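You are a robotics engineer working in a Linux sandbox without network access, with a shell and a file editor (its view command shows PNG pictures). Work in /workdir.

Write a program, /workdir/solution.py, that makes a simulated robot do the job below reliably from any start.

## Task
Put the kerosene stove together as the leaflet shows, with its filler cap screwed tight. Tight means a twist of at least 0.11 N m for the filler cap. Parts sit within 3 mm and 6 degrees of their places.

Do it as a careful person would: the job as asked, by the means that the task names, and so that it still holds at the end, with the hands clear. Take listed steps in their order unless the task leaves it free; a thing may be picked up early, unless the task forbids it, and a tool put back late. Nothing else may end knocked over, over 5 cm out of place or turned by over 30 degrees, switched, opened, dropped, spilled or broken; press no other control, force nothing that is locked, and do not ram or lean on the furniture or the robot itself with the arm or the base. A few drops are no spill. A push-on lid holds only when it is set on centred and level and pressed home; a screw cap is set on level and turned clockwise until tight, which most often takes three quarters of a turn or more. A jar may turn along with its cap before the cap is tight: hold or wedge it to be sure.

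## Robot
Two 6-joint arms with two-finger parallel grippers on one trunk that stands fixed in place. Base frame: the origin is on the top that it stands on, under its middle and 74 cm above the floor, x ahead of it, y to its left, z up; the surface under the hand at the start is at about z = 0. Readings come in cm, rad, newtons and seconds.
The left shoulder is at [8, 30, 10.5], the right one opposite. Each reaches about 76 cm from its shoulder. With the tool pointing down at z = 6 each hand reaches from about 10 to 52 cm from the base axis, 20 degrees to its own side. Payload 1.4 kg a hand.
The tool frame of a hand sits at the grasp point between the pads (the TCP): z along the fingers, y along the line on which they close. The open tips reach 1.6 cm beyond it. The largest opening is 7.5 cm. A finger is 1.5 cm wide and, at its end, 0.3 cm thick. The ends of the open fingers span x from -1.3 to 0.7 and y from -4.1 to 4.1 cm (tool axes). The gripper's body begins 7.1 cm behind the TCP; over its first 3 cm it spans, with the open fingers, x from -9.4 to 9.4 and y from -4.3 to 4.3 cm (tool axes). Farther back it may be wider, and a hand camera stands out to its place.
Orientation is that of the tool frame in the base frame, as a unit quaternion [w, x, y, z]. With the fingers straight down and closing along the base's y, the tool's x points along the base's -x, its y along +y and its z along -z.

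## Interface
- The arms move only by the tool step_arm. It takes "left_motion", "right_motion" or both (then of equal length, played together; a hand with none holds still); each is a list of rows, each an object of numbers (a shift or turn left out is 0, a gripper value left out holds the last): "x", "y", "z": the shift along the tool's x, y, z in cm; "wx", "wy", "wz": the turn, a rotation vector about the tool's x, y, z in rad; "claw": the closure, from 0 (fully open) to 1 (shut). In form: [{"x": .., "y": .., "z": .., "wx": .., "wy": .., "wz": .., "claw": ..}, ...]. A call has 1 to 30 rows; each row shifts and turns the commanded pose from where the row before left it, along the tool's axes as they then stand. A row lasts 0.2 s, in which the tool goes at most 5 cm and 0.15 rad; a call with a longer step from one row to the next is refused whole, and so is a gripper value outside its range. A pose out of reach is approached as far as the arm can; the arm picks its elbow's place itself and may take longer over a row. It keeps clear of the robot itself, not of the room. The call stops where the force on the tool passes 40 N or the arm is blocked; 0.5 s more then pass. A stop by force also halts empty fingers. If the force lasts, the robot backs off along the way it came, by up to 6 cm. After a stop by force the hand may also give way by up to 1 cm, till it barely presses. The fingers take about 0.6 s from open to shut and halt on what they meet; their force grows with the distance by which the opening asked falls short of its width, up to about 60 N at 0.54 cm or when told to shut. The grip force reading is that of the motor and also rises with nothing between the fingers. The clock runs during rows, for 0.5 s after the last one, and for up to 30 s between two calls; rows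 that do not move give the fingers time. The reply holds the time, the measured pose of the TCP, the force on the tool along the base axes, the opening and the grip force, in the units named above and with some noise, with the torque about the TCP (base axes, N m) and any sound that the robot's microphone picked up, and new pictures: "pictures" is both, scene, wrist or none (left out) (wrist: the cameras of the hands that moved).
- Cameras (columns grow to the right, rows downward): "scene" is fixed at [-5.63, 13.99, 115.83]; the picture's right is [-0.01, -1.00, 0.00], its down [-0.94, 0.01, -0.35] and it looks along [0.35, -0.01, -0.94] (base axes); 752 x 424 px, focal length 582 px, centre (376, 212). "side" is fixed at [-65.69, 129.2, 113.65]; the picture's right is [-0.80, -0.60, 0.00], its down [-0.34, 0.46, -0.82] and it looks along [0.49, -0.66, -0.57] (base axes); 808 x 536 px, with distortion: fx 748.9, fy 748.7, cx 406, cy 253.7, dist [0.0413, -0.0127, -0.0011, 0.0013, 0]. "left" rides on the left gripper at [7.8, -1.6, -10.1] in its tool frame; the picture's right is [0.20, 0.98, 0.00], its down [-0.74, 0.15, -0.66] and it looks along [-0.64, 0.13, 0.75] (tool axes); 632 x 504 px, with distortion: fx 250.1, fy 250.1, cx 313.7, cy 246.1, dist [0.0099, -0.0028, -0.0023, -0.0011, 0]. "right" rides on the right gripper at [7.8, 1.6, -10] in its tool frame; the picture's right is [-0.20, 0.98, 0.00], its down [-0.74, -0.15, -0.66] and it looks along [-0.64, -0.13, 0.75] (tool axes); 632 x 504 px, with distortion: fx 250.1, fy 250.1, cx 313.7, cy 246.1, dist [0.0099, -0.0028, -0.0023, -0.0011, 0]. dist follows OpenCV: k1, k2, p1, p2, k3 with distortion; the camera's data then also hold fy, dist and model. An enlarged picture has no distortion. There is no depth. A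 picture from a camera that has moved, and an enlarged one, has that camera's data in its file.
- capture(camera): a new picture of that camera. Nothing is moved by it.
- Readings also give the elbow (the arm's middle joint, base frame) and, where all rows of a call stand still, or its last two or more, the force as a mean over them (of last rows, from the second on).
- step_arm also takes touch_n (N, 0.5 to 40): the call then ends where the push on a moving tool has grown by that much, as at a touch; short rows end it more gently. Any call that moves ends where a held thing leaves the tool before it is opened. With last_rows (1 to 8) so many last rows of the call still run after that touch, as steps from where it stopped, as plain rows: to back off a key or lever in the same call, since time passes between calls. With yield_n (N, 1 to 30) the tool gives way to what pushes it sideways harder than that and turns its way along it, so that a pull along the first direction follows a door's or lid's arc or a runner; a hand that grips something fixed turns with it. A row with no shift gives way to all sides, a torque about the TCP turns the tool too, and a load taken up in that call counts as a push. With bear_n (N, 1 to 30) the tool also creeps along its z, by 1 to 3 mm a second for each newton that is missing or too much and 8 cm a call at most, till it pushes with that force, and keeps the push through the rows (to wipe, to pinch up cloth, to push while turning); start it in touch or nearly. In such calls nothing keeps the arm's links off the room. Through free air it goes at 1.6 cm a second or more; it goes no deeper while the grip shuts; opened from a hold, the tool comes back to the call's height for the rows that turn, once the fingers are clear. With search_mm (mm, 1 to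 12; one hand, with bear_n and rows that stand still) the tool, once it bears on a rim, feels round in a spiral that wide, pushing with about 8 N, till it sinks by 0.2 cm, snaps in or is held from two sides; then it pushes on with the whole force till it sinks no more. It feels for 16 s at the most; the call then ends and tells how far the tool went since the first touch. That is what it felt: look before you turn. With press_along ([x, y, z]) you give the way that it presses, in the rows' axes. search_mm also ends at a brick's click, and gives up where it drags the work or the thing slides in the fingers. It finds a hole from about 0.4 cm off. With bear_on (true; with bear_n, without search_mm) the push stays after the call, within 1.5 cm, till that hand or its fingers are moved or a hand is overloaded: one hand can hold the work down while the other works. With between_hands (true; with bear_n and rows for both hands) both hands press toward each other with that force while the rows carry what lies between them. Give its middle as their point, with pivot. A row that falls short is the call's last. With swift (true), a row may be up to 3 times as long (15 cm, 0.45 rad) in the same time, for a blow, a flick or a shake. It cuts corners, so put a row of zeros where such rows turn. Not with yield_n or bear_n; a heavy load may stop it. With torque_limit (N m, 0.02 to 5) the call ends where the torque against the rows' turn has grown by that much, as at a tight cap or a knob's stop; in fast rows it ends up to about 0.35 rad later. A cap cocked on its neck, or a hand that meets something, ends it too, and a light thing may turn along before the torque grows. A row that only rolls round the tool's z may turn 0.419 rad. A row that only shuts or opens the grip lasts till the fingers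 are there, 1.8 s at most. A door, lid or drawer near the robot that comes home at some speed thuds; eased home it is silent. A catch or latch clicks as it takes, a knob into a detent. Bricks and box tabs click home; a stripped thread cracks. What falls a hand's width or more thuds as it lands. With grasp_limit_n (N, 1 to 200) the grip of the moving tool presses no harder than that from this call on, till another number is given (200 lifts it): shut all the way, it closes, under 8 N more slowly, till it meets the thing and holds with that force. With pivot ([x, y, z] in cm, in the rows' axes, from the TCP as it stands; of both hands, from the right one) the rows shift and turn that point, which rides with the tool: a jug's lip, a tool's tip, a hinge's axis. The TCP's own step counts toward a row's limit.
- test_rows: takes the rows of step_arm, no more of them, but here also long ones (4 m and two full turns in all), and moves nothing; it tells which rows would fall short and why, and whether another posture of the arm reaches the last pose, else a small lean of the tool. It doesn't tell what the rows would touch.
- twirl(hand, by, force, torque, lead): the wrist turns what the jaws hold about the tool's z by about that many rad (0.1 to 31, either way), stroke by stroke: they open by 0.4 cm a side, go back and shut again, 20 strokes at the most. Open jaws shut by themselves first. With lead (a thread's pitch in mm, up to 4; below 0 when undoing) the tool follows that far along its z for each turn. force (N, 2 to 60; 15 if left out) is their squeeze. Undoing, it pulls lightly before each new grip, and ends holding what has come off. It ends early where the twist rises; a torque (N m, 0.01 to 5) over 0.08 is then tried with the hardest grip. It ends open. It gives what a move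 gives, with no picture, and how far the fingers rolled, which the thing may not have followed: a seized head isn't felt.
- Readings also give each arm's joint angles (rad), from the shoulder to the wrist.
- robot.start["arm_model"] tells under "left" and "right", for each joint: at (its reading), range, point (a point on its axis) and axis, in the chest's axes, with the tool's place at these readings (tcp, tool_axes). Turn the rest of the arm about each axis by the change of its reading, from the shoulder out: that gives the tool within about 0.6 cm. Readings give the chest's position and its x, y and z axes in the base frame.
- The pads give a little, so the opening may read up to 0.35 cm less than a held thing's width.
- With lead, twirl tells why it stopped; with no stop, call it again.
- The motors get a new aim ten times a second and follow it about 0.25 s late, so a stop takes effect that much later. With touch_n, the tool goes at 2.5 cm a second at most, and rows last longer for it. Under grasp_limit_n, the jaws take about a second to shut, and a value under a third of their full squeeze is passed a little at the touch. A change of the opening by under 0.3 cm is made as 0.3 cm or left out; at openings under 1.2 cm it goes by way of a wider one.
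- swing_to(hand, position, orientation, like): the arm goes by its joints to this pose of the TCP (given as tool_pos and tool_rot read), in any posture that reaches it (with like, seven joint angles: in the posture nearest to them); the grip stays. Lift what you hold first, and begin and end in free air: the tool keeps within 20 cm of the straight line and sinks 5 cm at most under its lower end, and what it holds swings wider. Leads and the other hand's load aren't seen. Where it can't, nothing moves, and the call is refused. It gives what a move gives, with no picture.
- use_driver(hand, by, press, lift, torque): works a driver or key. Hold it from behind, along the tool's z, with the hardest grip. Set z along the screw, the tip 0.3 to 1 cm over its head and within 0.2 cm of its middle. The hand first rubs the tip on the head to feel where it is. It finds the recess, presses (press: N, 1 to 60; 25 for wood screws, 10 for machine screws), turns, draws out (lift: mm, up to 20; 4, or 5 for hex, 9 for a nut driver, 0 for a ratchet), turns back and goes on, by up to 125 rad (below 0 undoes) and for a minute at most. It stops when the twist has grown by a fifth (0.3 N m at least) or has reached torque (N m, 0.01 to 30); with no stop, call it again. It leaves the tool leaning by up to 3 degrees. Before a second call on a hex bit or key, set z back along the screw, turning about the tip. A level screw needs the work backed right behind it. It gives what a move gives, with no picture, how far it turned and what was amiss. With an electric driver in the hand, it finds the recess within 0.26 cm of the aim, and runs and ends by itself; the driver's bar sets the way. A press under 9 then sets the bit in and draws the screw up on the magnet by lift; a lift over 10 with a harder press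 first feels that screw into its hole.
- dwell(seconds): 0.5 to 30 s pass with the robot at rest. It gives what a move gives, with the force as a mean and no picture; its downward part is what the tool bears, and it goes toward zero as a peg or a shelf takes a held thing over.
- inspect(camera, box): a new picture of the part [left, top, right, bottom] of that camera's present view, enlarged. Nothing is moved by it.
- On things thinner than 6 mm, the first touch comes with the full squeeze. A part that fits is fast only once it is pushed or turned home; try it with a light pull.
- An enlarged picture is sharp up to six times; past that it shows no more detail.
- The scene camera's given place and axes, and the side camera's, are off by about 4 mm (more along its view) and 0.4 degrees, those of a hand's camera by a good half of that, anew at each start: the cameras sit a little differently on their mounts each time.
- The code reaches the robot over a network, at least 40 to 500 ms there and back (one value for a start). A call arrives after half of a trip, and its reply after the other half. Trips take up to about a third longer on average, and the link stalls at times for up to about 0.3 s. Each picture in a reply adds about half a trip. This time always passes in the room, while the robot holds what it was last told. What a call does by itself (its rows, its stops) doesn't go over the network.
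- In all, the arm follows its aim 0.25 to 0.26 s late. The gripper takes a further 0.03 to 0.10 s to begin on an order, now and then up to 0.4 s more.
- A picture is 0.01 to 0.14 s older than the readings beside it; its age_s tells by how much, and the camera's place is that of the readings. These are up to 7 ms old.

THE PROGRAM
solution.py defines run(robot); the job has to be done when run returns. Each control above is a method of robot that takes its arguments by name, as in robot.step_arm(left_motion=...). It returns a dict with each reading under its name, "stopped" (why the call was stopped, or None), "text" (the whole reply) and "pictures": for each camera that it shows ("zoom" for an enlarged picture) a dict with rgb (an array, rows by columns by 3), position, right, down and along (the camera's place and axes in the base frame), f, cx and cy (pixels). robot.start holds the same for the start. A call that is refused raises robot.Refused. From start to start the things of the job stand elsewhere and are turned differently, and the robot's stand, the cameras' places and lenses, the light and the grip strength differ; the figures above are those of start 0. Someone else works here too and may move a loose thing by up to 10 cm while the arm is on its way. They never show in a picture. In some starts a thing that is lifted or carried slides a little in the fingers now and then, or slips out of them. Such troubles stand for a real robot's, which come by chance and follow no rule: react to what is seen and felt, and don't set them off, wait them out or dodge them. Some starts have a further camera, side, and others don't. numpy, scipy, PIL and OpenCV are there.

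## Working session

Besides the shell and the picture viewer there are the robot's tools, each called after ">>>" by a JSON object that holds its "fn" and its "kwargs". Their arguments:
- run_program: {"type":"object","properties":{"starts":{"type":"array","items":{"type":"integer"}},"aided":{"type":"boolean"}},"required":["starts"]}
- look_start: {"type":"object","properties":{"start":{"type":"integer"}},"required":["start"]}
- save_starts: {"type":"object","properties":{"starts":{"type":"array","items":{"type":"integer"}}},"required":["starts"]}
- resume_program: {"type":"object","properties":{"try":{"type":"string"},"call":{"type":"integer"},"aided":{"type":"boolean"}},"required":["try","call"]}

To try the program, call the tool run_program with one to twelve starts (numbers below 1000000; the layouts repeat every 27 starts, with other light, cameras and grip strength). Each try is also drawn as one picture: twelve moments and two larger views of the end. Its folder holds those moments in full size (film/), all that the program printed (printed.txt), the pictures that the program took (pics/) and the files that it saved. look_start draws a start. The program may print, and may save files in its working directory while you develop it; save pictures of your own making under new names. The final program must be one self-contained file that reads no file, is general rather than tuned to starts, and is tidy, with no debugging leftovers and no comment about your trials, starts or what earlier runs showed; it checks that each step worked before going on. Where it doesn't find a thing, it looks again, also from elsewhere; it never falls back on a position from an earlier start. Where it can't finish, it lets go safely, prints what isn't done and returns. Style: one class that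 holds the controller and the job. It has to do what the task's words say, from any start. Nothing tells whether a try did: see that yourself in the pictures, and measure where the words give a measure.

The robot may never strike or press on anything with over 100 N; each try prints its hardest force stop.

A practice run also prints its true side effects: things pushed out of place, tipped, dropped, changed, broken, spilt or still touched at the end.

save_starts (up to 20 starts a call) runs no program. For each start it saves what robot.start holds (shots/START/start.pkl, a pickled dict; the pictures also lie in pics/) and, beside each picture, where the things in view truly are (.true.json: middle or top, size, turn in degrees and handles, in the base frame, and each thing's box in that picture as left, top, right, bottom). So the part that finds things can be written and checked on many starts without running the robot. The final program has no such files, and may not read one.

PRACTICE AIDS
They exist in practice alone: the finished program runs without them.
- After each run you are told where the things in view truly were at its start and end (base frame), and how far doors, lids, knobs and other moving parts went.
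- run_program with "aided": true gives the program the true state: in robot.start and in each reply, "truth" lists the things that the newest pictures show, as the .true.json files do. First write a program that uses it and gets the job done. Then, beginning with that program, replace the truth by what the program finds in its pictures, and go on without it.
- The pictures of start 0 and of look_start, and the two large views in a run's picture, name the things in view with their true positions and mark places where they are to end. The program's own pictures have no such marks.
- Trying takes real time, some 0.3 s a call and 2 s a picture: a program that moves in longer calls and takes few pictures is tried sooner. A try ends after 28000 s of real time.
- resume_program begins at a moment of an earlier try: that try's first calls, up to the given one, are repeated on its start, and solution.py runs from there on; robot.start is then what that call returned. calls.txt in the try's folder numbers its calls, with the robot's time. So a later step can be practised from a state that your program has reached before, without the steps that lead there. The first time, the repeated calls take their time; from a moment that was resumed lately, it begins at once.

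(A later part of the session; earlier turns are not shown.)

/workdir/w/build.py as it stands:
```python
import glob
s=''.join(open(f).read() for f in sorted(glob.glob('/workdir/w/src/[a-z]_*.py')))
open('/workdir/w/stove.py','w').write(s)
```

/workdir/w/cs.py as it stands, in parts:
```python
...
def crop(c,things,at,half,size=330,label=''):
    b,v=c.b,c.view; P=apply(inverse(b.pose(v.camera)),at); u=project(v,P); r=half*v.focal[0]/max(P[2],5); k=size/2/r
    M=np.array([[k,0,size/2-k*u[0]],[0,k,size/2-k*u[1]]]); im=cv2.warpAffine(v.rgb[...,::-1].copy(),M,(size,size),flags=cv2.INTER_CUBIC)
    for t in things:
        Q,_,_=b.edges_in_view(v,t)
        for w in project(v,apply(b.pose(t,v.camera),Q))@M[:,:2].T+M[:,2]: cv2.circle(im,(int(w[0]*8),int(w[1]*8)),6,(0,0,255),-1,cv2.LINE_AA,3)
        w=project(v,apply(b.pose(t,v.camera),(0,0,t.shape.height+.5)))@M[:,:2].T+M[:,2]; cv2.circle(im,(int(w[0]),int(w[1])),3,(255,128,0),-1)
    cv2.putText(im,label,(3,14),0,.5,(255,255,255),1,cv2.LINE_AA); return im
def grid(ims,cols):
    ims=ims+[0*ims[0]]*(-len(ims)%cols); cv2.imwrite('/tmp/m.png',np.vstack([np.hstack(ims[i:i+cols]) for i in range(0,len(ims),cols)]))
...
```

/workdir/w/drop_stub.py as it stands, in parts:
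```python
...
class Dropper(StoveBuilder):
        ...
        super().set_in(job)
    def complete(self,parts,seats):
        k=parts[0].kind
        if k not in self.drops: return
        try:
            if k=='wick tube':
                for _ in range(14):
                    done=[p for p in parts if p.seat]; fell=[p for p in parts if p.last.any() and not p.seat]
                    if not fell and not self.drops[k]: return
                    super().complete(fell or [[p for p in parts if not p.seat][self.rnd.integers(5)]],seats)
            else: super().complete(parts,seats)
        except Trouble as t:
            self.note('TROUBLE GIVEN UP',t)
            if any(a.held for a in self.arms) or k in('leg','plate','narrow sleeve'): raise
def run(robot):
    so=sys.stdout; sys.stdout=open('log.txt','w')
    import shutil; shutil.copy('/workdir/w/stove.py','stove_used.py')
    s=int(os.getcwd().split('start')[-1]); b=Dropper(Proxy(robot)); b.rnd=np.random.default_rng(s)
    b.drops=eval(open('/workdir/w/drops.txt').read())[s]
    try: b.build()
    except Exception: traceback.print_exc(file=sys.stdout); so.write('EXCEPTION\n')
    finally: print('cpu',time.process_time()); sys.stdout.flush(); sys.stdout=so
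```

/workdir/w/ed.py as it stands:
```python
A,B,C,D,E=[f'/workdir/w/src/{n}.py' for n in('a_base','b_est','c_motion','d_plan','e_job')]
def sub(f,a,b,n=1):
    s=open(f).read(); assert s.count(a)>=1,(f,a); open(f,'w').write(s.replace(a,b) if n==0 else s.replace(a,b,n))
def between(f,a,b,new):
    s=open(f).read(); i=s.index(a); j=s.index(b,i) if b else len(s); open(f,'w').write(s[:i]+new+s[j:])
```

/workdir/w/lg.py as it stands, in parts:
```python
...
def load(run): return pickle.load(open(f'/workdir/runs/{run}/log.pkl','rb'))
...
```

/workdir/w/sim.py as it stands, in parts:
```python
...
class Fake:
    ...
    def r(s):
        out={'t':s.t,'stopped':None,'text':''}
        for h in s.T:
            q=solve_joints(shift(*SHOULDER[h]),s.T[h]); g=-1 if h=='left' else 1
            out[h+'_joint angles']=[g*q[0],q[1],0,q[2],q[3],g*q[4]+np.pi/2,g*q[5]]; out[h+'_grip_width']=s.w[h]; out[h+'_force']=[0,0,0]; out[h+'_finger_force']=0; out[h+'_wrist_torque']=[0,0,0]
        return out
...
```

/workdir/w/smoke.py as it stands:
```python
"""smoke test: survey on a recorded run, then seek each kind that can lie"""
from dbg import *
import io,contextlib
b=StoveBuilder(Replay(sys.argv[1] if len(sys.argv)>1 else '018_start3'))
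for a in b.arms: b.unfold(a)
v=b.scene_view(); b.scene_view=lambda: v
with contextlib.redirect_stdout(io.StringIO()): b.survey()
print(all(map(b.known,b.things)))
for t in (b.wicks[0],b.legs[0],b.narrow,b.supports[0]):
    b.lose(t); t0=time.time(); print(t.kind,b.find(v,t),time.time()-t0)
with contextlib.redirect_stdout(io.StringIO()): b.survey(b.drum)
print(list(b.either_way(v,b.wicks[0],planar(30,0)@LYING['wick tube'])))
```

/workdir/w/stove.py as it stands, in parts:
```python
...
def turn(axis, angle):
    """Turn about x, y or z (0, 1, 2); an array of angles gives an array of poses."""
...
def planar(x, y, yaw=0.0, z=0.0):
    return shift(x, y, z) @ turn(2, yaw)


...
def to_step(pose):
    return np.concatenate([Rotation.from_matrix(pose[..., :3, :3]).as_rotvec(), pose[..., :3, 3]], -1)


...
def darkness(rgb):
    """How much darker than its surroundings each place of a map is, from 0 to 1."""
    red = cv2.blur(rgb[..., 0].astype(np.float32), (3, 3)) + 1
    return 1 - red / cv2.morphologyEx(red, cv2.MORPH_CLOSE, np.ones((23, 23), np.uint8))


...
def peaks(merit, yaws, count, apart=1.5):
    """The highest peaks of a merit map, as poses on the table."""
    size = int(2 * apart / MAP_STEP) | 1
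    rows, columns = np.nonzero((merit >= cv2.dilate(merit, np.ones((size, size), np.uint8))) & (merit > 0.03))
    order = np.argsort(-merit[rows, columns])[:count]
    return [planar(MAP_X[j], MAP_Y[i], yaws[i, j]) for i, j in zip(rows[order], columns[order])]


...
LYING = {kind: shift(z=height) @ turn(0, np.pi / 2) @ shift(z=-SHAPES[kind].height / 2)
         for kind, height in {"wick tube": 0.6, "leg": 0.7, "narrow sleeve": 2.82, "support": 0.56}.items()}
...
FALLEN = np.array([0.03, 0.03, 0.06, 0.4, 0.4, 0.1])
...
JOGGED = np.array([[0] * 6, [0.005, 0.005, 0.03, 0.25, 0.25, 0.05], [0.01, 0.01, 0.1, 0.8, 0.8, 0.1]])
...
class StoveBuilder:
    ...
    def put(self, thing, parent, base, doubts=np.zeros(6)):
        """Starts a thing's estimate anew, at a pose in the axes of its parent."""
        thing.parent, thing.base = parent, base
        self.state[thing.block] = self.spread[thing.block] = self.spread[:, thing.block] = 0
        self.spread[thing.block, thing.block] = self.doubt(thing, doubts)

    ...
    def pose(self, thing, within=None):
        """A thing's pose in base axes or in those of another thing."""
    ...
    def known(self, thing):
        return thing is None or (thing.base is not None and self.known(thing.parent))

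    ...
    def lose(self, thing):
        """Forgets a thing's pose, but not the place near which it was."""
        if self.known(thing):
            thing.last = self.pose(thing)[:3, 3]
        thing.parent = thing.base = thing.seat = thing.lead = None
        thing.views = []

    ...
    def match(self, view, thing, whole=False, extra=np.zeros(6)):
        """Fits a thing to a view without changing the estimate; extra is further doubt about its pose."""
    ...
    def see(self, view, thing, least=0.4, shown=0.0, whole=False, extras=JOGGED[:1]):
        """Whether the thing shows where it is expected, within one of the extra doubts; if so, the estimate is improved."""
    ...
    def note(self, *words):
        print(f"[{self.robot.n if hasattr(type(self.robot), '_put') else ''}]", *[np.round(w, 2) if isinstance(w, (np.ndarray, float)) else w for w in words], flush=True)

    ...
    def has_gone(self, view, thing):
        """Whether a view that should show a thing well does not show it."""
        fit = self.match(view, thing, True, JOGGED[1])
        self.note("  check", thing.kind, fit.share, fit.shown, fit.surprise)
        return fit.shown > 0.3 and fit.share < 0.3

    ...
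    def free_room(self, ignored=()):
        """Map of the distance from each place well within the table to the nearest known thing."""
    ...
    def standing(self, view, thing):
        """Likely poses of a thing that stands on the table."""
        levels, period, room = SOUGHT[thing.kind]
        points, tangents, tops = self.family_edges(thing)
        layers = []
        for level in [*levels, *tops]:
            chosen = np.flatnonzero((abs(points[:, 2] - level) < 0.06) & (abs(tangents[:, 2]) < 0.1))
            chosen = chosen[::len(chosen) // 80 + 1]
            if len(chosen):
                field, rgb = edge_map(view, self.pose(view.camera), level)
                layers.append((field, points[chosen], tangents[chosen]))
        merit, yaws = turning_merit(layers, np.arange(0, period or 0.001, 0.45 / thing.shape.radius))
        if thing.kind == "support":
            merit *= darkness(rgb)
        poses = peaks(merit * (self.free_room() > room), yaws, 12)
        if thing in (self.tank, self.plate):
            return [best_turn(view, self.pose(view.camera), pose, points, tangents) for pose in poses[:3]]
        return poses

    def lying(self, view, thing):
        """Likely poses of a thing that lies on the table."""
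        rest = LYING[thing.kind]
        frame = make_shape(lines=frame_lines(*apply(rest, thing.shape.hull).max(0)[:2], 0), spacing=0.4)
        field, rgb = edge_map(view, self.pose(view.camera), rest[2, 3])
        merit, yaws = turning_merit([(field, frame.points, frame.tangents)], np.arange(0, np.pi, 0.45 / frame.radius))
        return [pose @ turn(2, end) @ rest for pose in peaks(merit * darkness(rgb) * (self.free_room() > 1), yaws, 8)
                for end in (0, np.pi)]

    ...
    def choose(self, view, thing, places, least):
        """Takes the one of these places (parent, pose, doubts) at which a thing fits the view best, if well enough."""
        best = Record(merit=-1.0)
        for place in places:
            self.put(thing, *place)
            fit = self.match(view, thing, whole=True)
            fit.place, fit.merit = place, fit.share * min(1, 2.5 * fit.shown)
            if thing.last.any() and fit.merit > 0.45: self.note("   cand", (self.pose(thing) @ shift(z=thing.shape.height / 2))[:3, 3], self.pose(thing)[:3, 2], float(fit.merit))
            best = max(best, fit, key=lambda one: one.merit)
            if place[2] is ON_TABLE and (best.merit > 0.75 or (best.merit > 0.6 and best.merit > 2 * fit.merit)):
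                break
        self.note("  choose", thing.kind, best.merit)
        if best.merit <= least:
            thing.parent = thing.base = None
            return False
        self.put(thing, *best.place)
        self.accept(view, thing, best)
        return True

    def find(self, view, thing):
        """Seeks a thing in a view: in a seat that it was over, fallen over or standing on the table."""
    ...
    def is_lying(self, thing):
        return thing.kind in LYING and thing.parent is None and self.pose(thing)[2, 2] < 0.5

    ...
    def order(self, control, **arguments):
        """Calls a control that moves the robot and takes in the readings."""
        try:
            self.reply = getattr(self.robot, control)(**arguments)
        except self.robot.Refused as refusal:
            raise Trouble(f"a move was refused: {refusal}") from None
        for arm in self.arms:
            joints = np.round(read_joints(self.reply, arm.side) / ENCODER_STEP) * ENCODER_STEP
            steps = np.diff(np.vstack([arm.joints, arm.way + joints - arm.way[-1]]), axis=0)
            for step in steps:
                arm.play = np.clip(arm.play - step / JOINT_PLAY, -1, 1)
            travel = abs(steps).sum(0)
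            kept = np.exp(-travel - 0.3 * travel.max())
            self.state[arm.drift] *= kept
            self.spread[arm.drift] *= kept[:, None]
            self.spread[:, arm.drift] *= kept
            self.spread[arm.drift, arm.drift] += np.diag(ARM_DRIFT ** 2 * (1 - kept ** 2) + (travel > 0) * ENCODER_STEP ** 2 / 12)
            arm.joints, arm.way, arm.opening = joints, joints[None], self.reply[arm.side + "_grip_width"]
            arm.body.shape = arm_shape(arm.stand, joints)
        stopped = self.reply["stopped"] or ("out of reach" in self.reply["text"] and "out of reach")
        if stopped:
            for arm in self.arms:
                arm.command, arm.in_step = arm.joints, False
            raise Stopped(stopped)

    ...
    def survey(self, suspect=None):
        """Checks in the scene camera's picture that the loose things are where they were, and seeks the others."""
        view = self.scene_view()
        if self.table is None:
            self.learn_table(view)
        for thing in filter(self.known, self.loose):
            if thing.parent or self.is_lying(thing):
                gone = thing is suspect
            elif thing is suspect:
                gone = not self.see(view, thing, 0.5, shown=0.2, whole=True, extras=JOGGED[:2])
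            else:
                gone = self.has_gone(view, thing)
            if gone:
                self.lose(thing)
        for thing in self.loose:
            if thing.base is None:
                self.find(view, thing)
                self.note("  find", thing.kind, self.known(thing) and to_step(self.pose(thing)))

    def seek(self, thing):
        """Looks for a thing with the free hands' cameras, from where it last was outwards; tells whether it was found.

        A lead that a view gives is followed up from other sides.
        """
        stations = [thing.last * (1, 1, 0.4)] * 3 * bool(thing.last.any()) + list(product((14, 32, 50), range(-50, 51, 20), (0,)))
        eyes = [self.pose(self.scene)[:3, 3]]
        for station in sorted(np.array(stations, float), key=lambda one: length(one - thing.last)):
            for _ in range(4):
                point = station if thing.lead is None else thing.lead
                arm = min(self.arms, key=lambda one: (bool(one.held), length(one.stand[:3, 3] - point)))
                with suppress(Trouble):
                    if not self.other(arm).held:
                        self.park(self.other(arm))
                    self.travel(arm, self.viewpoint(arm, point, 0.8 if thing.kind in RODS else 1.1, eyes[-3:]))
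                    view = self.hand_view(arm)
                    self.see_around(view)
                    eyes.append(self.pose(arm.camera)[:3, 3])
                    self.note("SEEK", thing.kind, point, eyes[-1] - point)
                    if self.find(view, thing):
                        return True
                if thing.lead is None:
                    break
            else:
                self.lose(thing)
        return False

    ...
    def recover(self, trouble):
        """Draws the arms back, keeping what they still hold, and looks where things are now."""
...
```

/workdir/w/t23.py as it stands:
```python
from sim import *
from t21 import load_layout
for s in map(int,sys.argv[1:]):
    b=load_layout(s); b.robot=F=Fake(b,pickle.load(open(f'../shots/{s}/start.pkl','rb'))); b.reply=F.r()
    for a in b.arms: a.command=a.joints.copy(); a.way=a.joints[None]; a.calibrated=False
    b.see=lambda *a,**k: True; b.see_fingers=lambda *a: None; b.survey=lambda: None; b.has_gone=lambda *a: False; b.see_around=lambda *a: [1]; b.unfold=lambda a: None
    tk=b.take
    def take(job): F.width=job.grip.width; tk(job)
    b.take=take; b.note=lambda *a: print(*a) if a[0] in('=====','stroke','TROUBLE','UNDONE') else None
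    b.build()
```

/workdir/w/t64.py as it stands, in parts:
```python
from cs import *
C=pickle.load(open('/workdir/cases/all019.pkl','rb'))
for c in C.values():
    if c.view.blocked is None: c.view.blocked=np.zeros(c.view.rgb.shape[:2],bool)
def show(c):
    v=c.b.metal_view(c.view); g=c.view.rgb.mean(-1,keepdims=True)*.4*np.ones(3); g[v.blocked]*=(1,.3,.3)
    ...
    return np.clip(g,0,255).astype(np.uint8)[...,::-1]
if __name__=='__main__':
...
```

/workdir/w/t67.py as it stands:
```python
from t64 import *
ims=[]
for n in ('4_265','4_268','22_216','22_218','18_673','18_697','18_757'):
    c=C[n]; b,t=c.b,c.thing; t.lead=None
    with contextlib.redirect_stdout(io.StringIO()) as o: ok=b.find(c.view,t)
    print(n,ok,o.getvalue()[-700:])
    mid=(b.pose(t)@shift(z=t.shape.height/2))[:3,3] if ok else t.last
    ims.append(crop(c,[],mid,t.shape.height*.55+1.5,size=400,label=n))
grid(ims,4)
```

View /tmp/m.png

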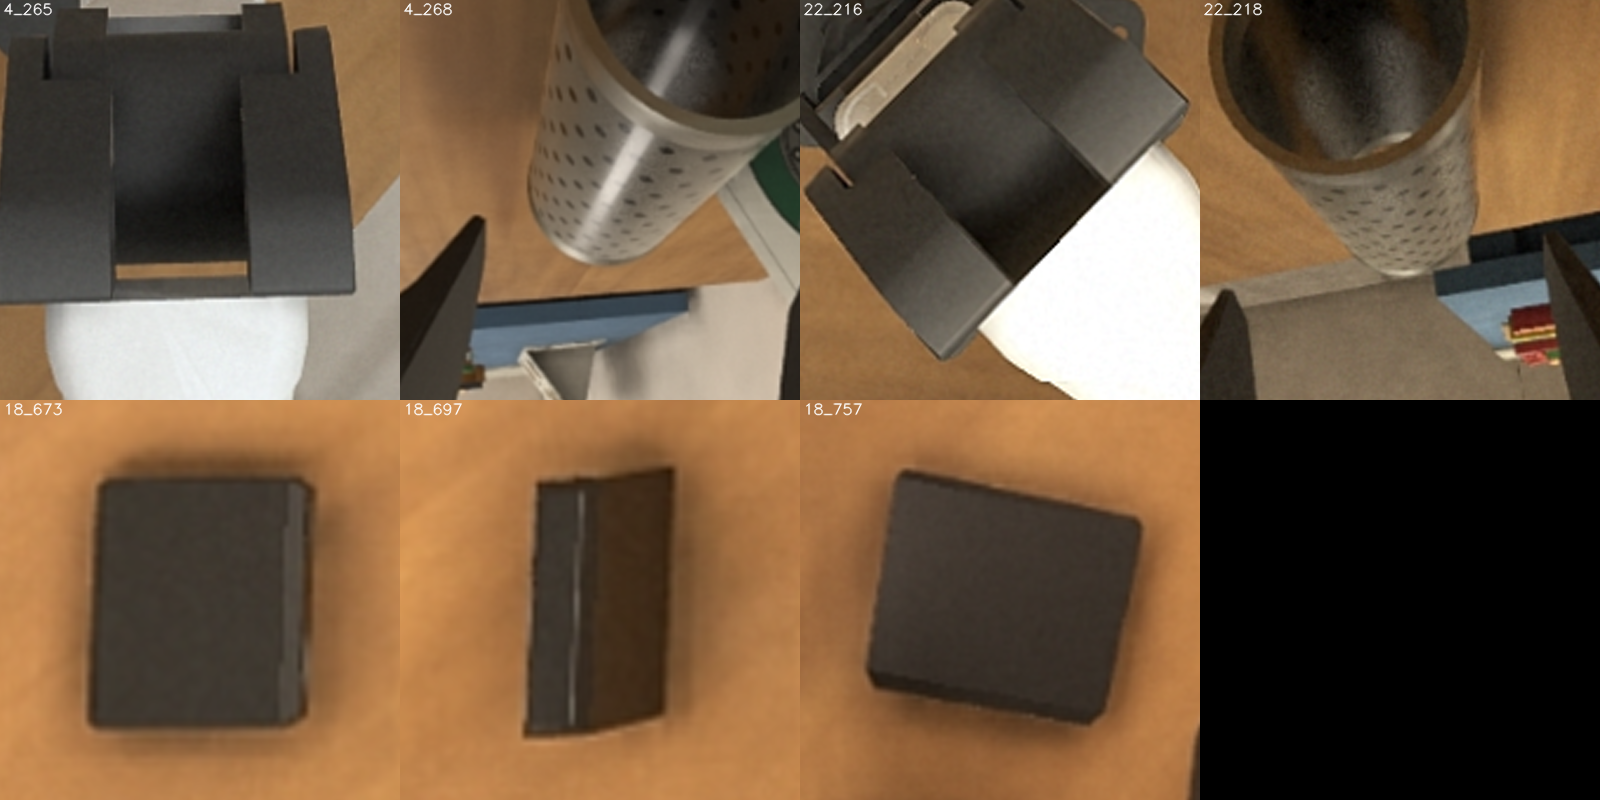

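```bash
cd /workdir/w; cat > t68.py <<'EOF'
from t64 import *
c=C['4_265']; b,t=c.b,c.thing
print(c.view.camera is b.scene,[a.joints for a in b.arms])
b.put(t,None,planar(-3.6,38.7,np.arctan2(.75,-.66))@LYING[t.kind],FALLEN); f=b.match(c.view,t,True); print(f.share,f.shown,f.count)
ims=[crop(c,[t],np.array([-3.6,38.7,2.8]),12,size=400)]
for n,p in (('4_265',(55.9,-3,2.8)),('22_216',(16.6,-57.5,2.9))):
    ims.append(crop(C[n],[],np.array(p),9,size=400))
grid(ims,3)
EOF
python3 t68.py
```

```text
True [array([ 2.351,  0.127,  1.281,  1.197, -0.002,  0.005]), array([-2.365,  0.101,  1.293,  1.211, -0.002,  0.002])]
0.90625 0.3764705882352941 64
```

View /tmp/m.png

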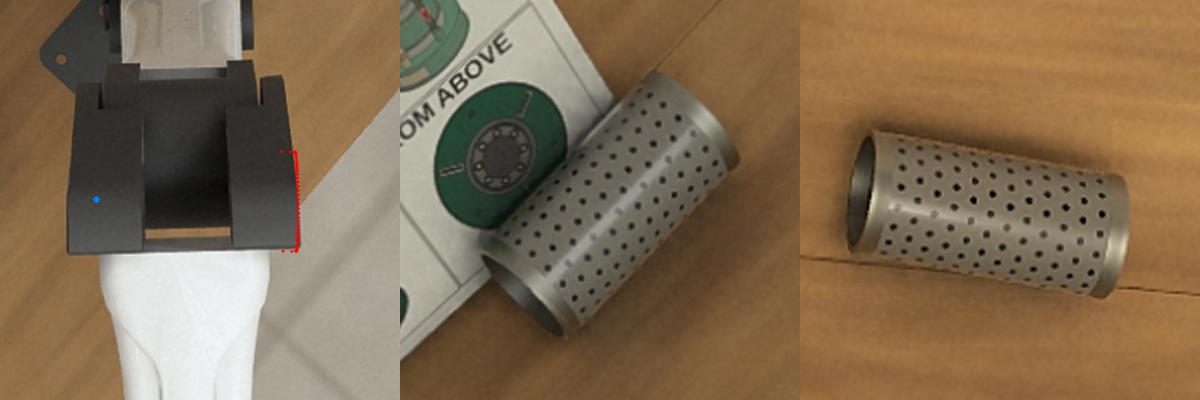

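```bash
cd /workdir/w; python3 - <<'EOF'
from ed import *
sub(B,'''        return [pose @ turn(2, end) @ rest for pose in peaks(merit * darkness(rgb) * (self.free_room() > 1), yaws, 8)
                for end in (0, np.pi)]''','''        if thing.kind == "support":
            merit *= darkness(rgb)
        return [pose @ turn(2, end) @ rest for pose in peaks(merit * (self.free_room() > 1), yaws, 8) for end in (0, np.pi)]''')
sub(B,'fit.share * min(1, 2.5 * fit.shown)','fit.share * min(1, fit.shown * (1.3 if place[2] is FALLEN else 2.5))')
between(E,'''        for thing in filter(self.known, self.loose):''','    def seek(self','''        for thing in filter(self.known, self.loose):
            stands = thing.parent is None and not self.is_lying(thing)
            if thing is suspect:
                thing.failures += 1
                if not (stands and thing.failures % 3 and self.see(view, thing, 0.5, 0.2, whole=True, extras=JOGGED[:2])):
                    self.lose(thing)
            elif stands and self.has_gone(view, thing):
                self.lose(thing)
        for thing in self.loose:
            if thing.base is None and (thing is not suspect or thing.failures % 3):
                self.find(view, thing)
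                self.note("  find", thing.kind, self.known(thing) and to_step(self.pose(thing)))

''')
sub(E,'''where they were, and seeks the others."""''','''where they were, and seeks the others.

        The suspect is a thing that a hand has missed; every third time, it is left to the hands to seek it.
        """''')
sub(E,'''        for arm in self.arms:
            arm.shunned = []
''','''        for arm in self.arms:
            arm.shunned = []
        for thing in self.loose:
            thing.failures = 0
''')
EOF
python3 build.py; python3 t67.py | cut -c1-120 | grep -v '^$' | head -24; python3 smoke.py | tail -5; python3 t23.py 3 | tail -4
```

```text
4_265 True []    cand [55.2  -3.6   2.82] [ 0. -1.  0.] 0.67
[]    cand [55.2  -3.6   2.82] [0. 1. 0.] 0.61
[]   choose narrow sleeve 0.67
4_268 False []   choose narrow sleeve 0.4
22_216 True []    cand [ 15.9  -57.3    2.82] [0.13 0.99 0.  ] 0.76
[]    cand [ 15.9  -57.3    2.82] [-0.13 -0.99  0.  ] 0.8
[]   choose narrow sleeve 0.8
22_218 False []    cand [ 15.3  -60.6    2.82] [0.06 1.   0.  ] 0.49
[]    cand [ 15.3  -60.6    2.82] [-0.06 -1.    0.  ] 0.5
[]   choose narrow sleeve 0.5
18_673 True []    cand [23.4   6.9   0.56] [0.61 0.79 0.  ] 0.71
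[]    cand [23.4   6.9   0.56] [-0.61 -0.79  0.  ] 0.78
[]   choose support 0.78
18_697 True []    cand [20.1  12.9   0.56] [ 0.48 -0.88  0.  ] 0.56
[]    cand [20.1  12.9   0.56] [-0.48  0.88  0.  ] 0.52
[]    cand [29.1  28.2   1.88] [0. 0. 1.] 0.73
[]    cand [  1.2  -29.1    1.88] [0. 0. 1.] 0.56
[]   choose support 0.73
18_757 True []    cand [19.8  13.2   0.56] [ 0.48 -0.88  0.  ] 0.73
[]    cand [19.8  13.2   0.56] [-0.48  0.88  0.  ] 0.64
[]   choose support 0.73
[]   choose narrow sleeve 0.87
narrow sleeve True 0.8133800029754639
[]    cand [24.   60.9   1.88] [0. 0. 1.] 0.82
[]   choose support 0.82
support True 0.4491138458251953
===== support left 3.463841383883252 tilt 0.65 w 1.12 t 586.4 
===== support left 5.358168253864745 tilt 0.5 w 4.3 t 618.8000000000028 
===== support left 6.805098377799827 tilt 0.65 w 1.12 t 649.4000000000066 
The stove is put together.Traceback (most recent call last):
  File "/workdir/w/smoke.py", line 12, in <module>
    print(list(b.either_way(v,b.wicks[0],planar(30,0)@LYING['wick tube'])))
               ^^^^^^^^^^^^
AttributeError: 'StoveBuilder' object has no attribute 'either_way'
```

```bash
cd /workdir/w; cat smoke.py; cat t23.py | head -40
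```

```text
"""smoke test: survey on a recorded run, then seek each kind that can lie"""
from dbg import *
import io,contextlib
b=StoveBuilder(Replay(sys.argv[1] if len(sys.argv)>1 else '018_start3'))
for a in b.arms: b.unfold(a)
v=b.scene_view(); b.scene_view=lambda: v
with contextlib.redirect_stdout(io.StringIO()): b.survey()
print(all(map(b.known,b.things)))
for t in (b.wicks[0],b.legs[0],b.narrow,b.supports[0]):
    b.lose(t); t0=time.time(); print(t.kind,b.find(v,t),time.time()-t0)
with contextlib.redirect_stdout(io.StringIO()): b.survey(b.drum)
print(list(b.either_way(v,b.wicks[0],planar(30,0)@LYING['wick tube'])))
from sim import *
from t21 import load_layout
for s in map(int,sys.argv[1:]):
    b=load_layout(s); b.robot=F=Fake(b,pickle.load(open(f'../shots/{s}/start.pkl','rb'))); b.reply=F.r()
    for a in b.arms: a.command=a.joints.copy(); a.way=a.joints[None]; a.calibrated=False
    b.see=lambda *a,**k: True; b.see_fingers=lambda *a: None; b.survey=lambda: None; b.has_gone=lambda *a: False; b.see_around=lambda *a: [1]; b.unfold=lambda a: None
    tk=b.take
    def take(job): F.width=job.grip.width; tk(job)
    b.take=take; b.note=lambda *a: print(*a) if a[0] in('=====','stroke','TROUBLE','UNDONE') else None
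    b.build()
```

```bash
cd /workdir/w; sed -i '$d' smoke.py; cat >> smoke.py <<'EOF'
from sim import Fake
t=b.legs[0]
for _ in range(3): print(b.find(v,t),t.parent and t.parent.kind); 
F=b.robot=Fake(b,pickle.load(open('../shots/3/start.pkl','rb'))); b.reply=F.r()
b.see=lambda *a,**k: True; b.has_gone=lambda *a: False; b.see_around=lambda *a: [1]
b.note=lambda *a: print(*a) if a[0] in('=====','TROUBLE','WATCH') else None
b.lose(t); fr=b.find_rod; sr=b.see_rod; n=[0]
def find_rod(v,t):
    fr(v,t); n[0]+=1
    if n[0]%2: return False
    b.put(t,None,getattr(t,'was',planar(22,56,1.)@LYING['leg']),FALLEN); return True
def see_rod(v,t): p=b.pose(t); sr(v,t); b.put(t,None,p,FALLEN); return True
b.find_rod=find_rod; b.see_rod=see_rod; tk=b.take
def take(job): F.width=job.grip.width; tk(job); job.thing.was=job.target
b.take=take; b.complete([t],b.steps[6][1]); print('ok',t.seat is not None)
EOF
python3 smoke.py 2>&1 | tail -12
python3 - <<'EOF'
s=open('/workdir/w/drop_stub.py').read()
i=s.index("            if k=='wick tube':"); j=s.index("        except Trouble as t:")
s=s[:i]+'''            if k in('wick tube','leg','support'):
                while self.drops[k]:
                    left=[p for p in parts if not p.seat and not p.last.any()]
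                    if not left: break
                    try: super().complete([left[self.rnd.integers(len(left))]],seats)
                    except Trouble as t:
                        self.note('TROUBLE GIVEN UP ONE',t)
                        if any(a.held for a in self.arms): raise
                        if not any(p.last.any() and not p.seat for p in parts): break
            if k!='wick tube': super().complete(parts,seats)
'''+s[j:]
s=s.replace("    def complete(","""    def recover(self,trouble):
        self.noway=(getattr(self,'noway',0)+1)*('no way to take' in str(trouble))
        if self.noway>1: self.noway=0; raise trouble
        super().recover(trouble)
    def complete(""")
open('/workdir/w/drop_stub.py','w').write(s)
open('/workdir/w/drops.txt','w').write("""{**{s:{'wick tube':2,'drum':0,'wide sleeve':0,'narrow sleeve':0,'spreader':0,'leg':3} for s in (0,2,7,10,13,20)},
 **{s:{'wick tube':4,'narrow sleeve':1} for s in (5,16,21)},
 **{s:{'narrow sleeve':1,'leg':1,'plate':0,'support':2} for s in (14,17,23)}}""")
EOF
cp drop_stub.py ../solution.py; cat dr.py
```

```text
[]    cand [24.   60.9   1.88] [0. 0. 1.] 0.82
[]   choose support 0.82
support True 0.43998122215270996
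[]   rod leg [28.87 18.38  7.62] [-0.1  -0.32  0.94] [0.18 0.18 0.18]
False None
[]   rod leg [28.88 18.46  7.61] [-0.1  -0.33  0.94] [0.18 0.19 0.19 0.19]
False None
[]   rod leg [28.59 18.16  9.49] [-0.12 -0.24  0.96] [0.17 0.17 0.17 0.17]
False None
===== leg left 3.4512758333419264 tilt 1.35 w 1.4 t 10.599999999999998 
WATCH [ -3.601 -22.091  13.275]
ok True
import re,sys
for s in sys.argv[2:]:
    print('##',s); last=[]; seek=0
    for l in open(f'/workdir/runs/{sys.argv[1]}_start{s}/log.txt'):
        if 'SEEK' in l: seek+=1
        m=re.match(r'\[(\d+)\]',l)
        if re.search('DROP|TROUBLE|=====|Error|seated| find ',l) and (not m or int(m[1])>30):
            t=re.sub(r'stopped in row \d+ \(\w+ hand\): |; the commanded.*|TEXT step_arm| t \d+\.\d+|=====|TROUBLE ','',re.sub(' +',' ',l.strip()))[:100]
            if 'left the tool' in t and 'DROP' in last[-1]: continue
            if 'seated' in t: t=t.split('seated')[0]+'seated '+t.split()[-1]
            k=re.sub(r'[-\d. \[\]]','',t)
            if last[-8:].count(k)<2: print('  ',f'(seek {seek})' if seek else '',t)
            last.append(k); seek=0
```

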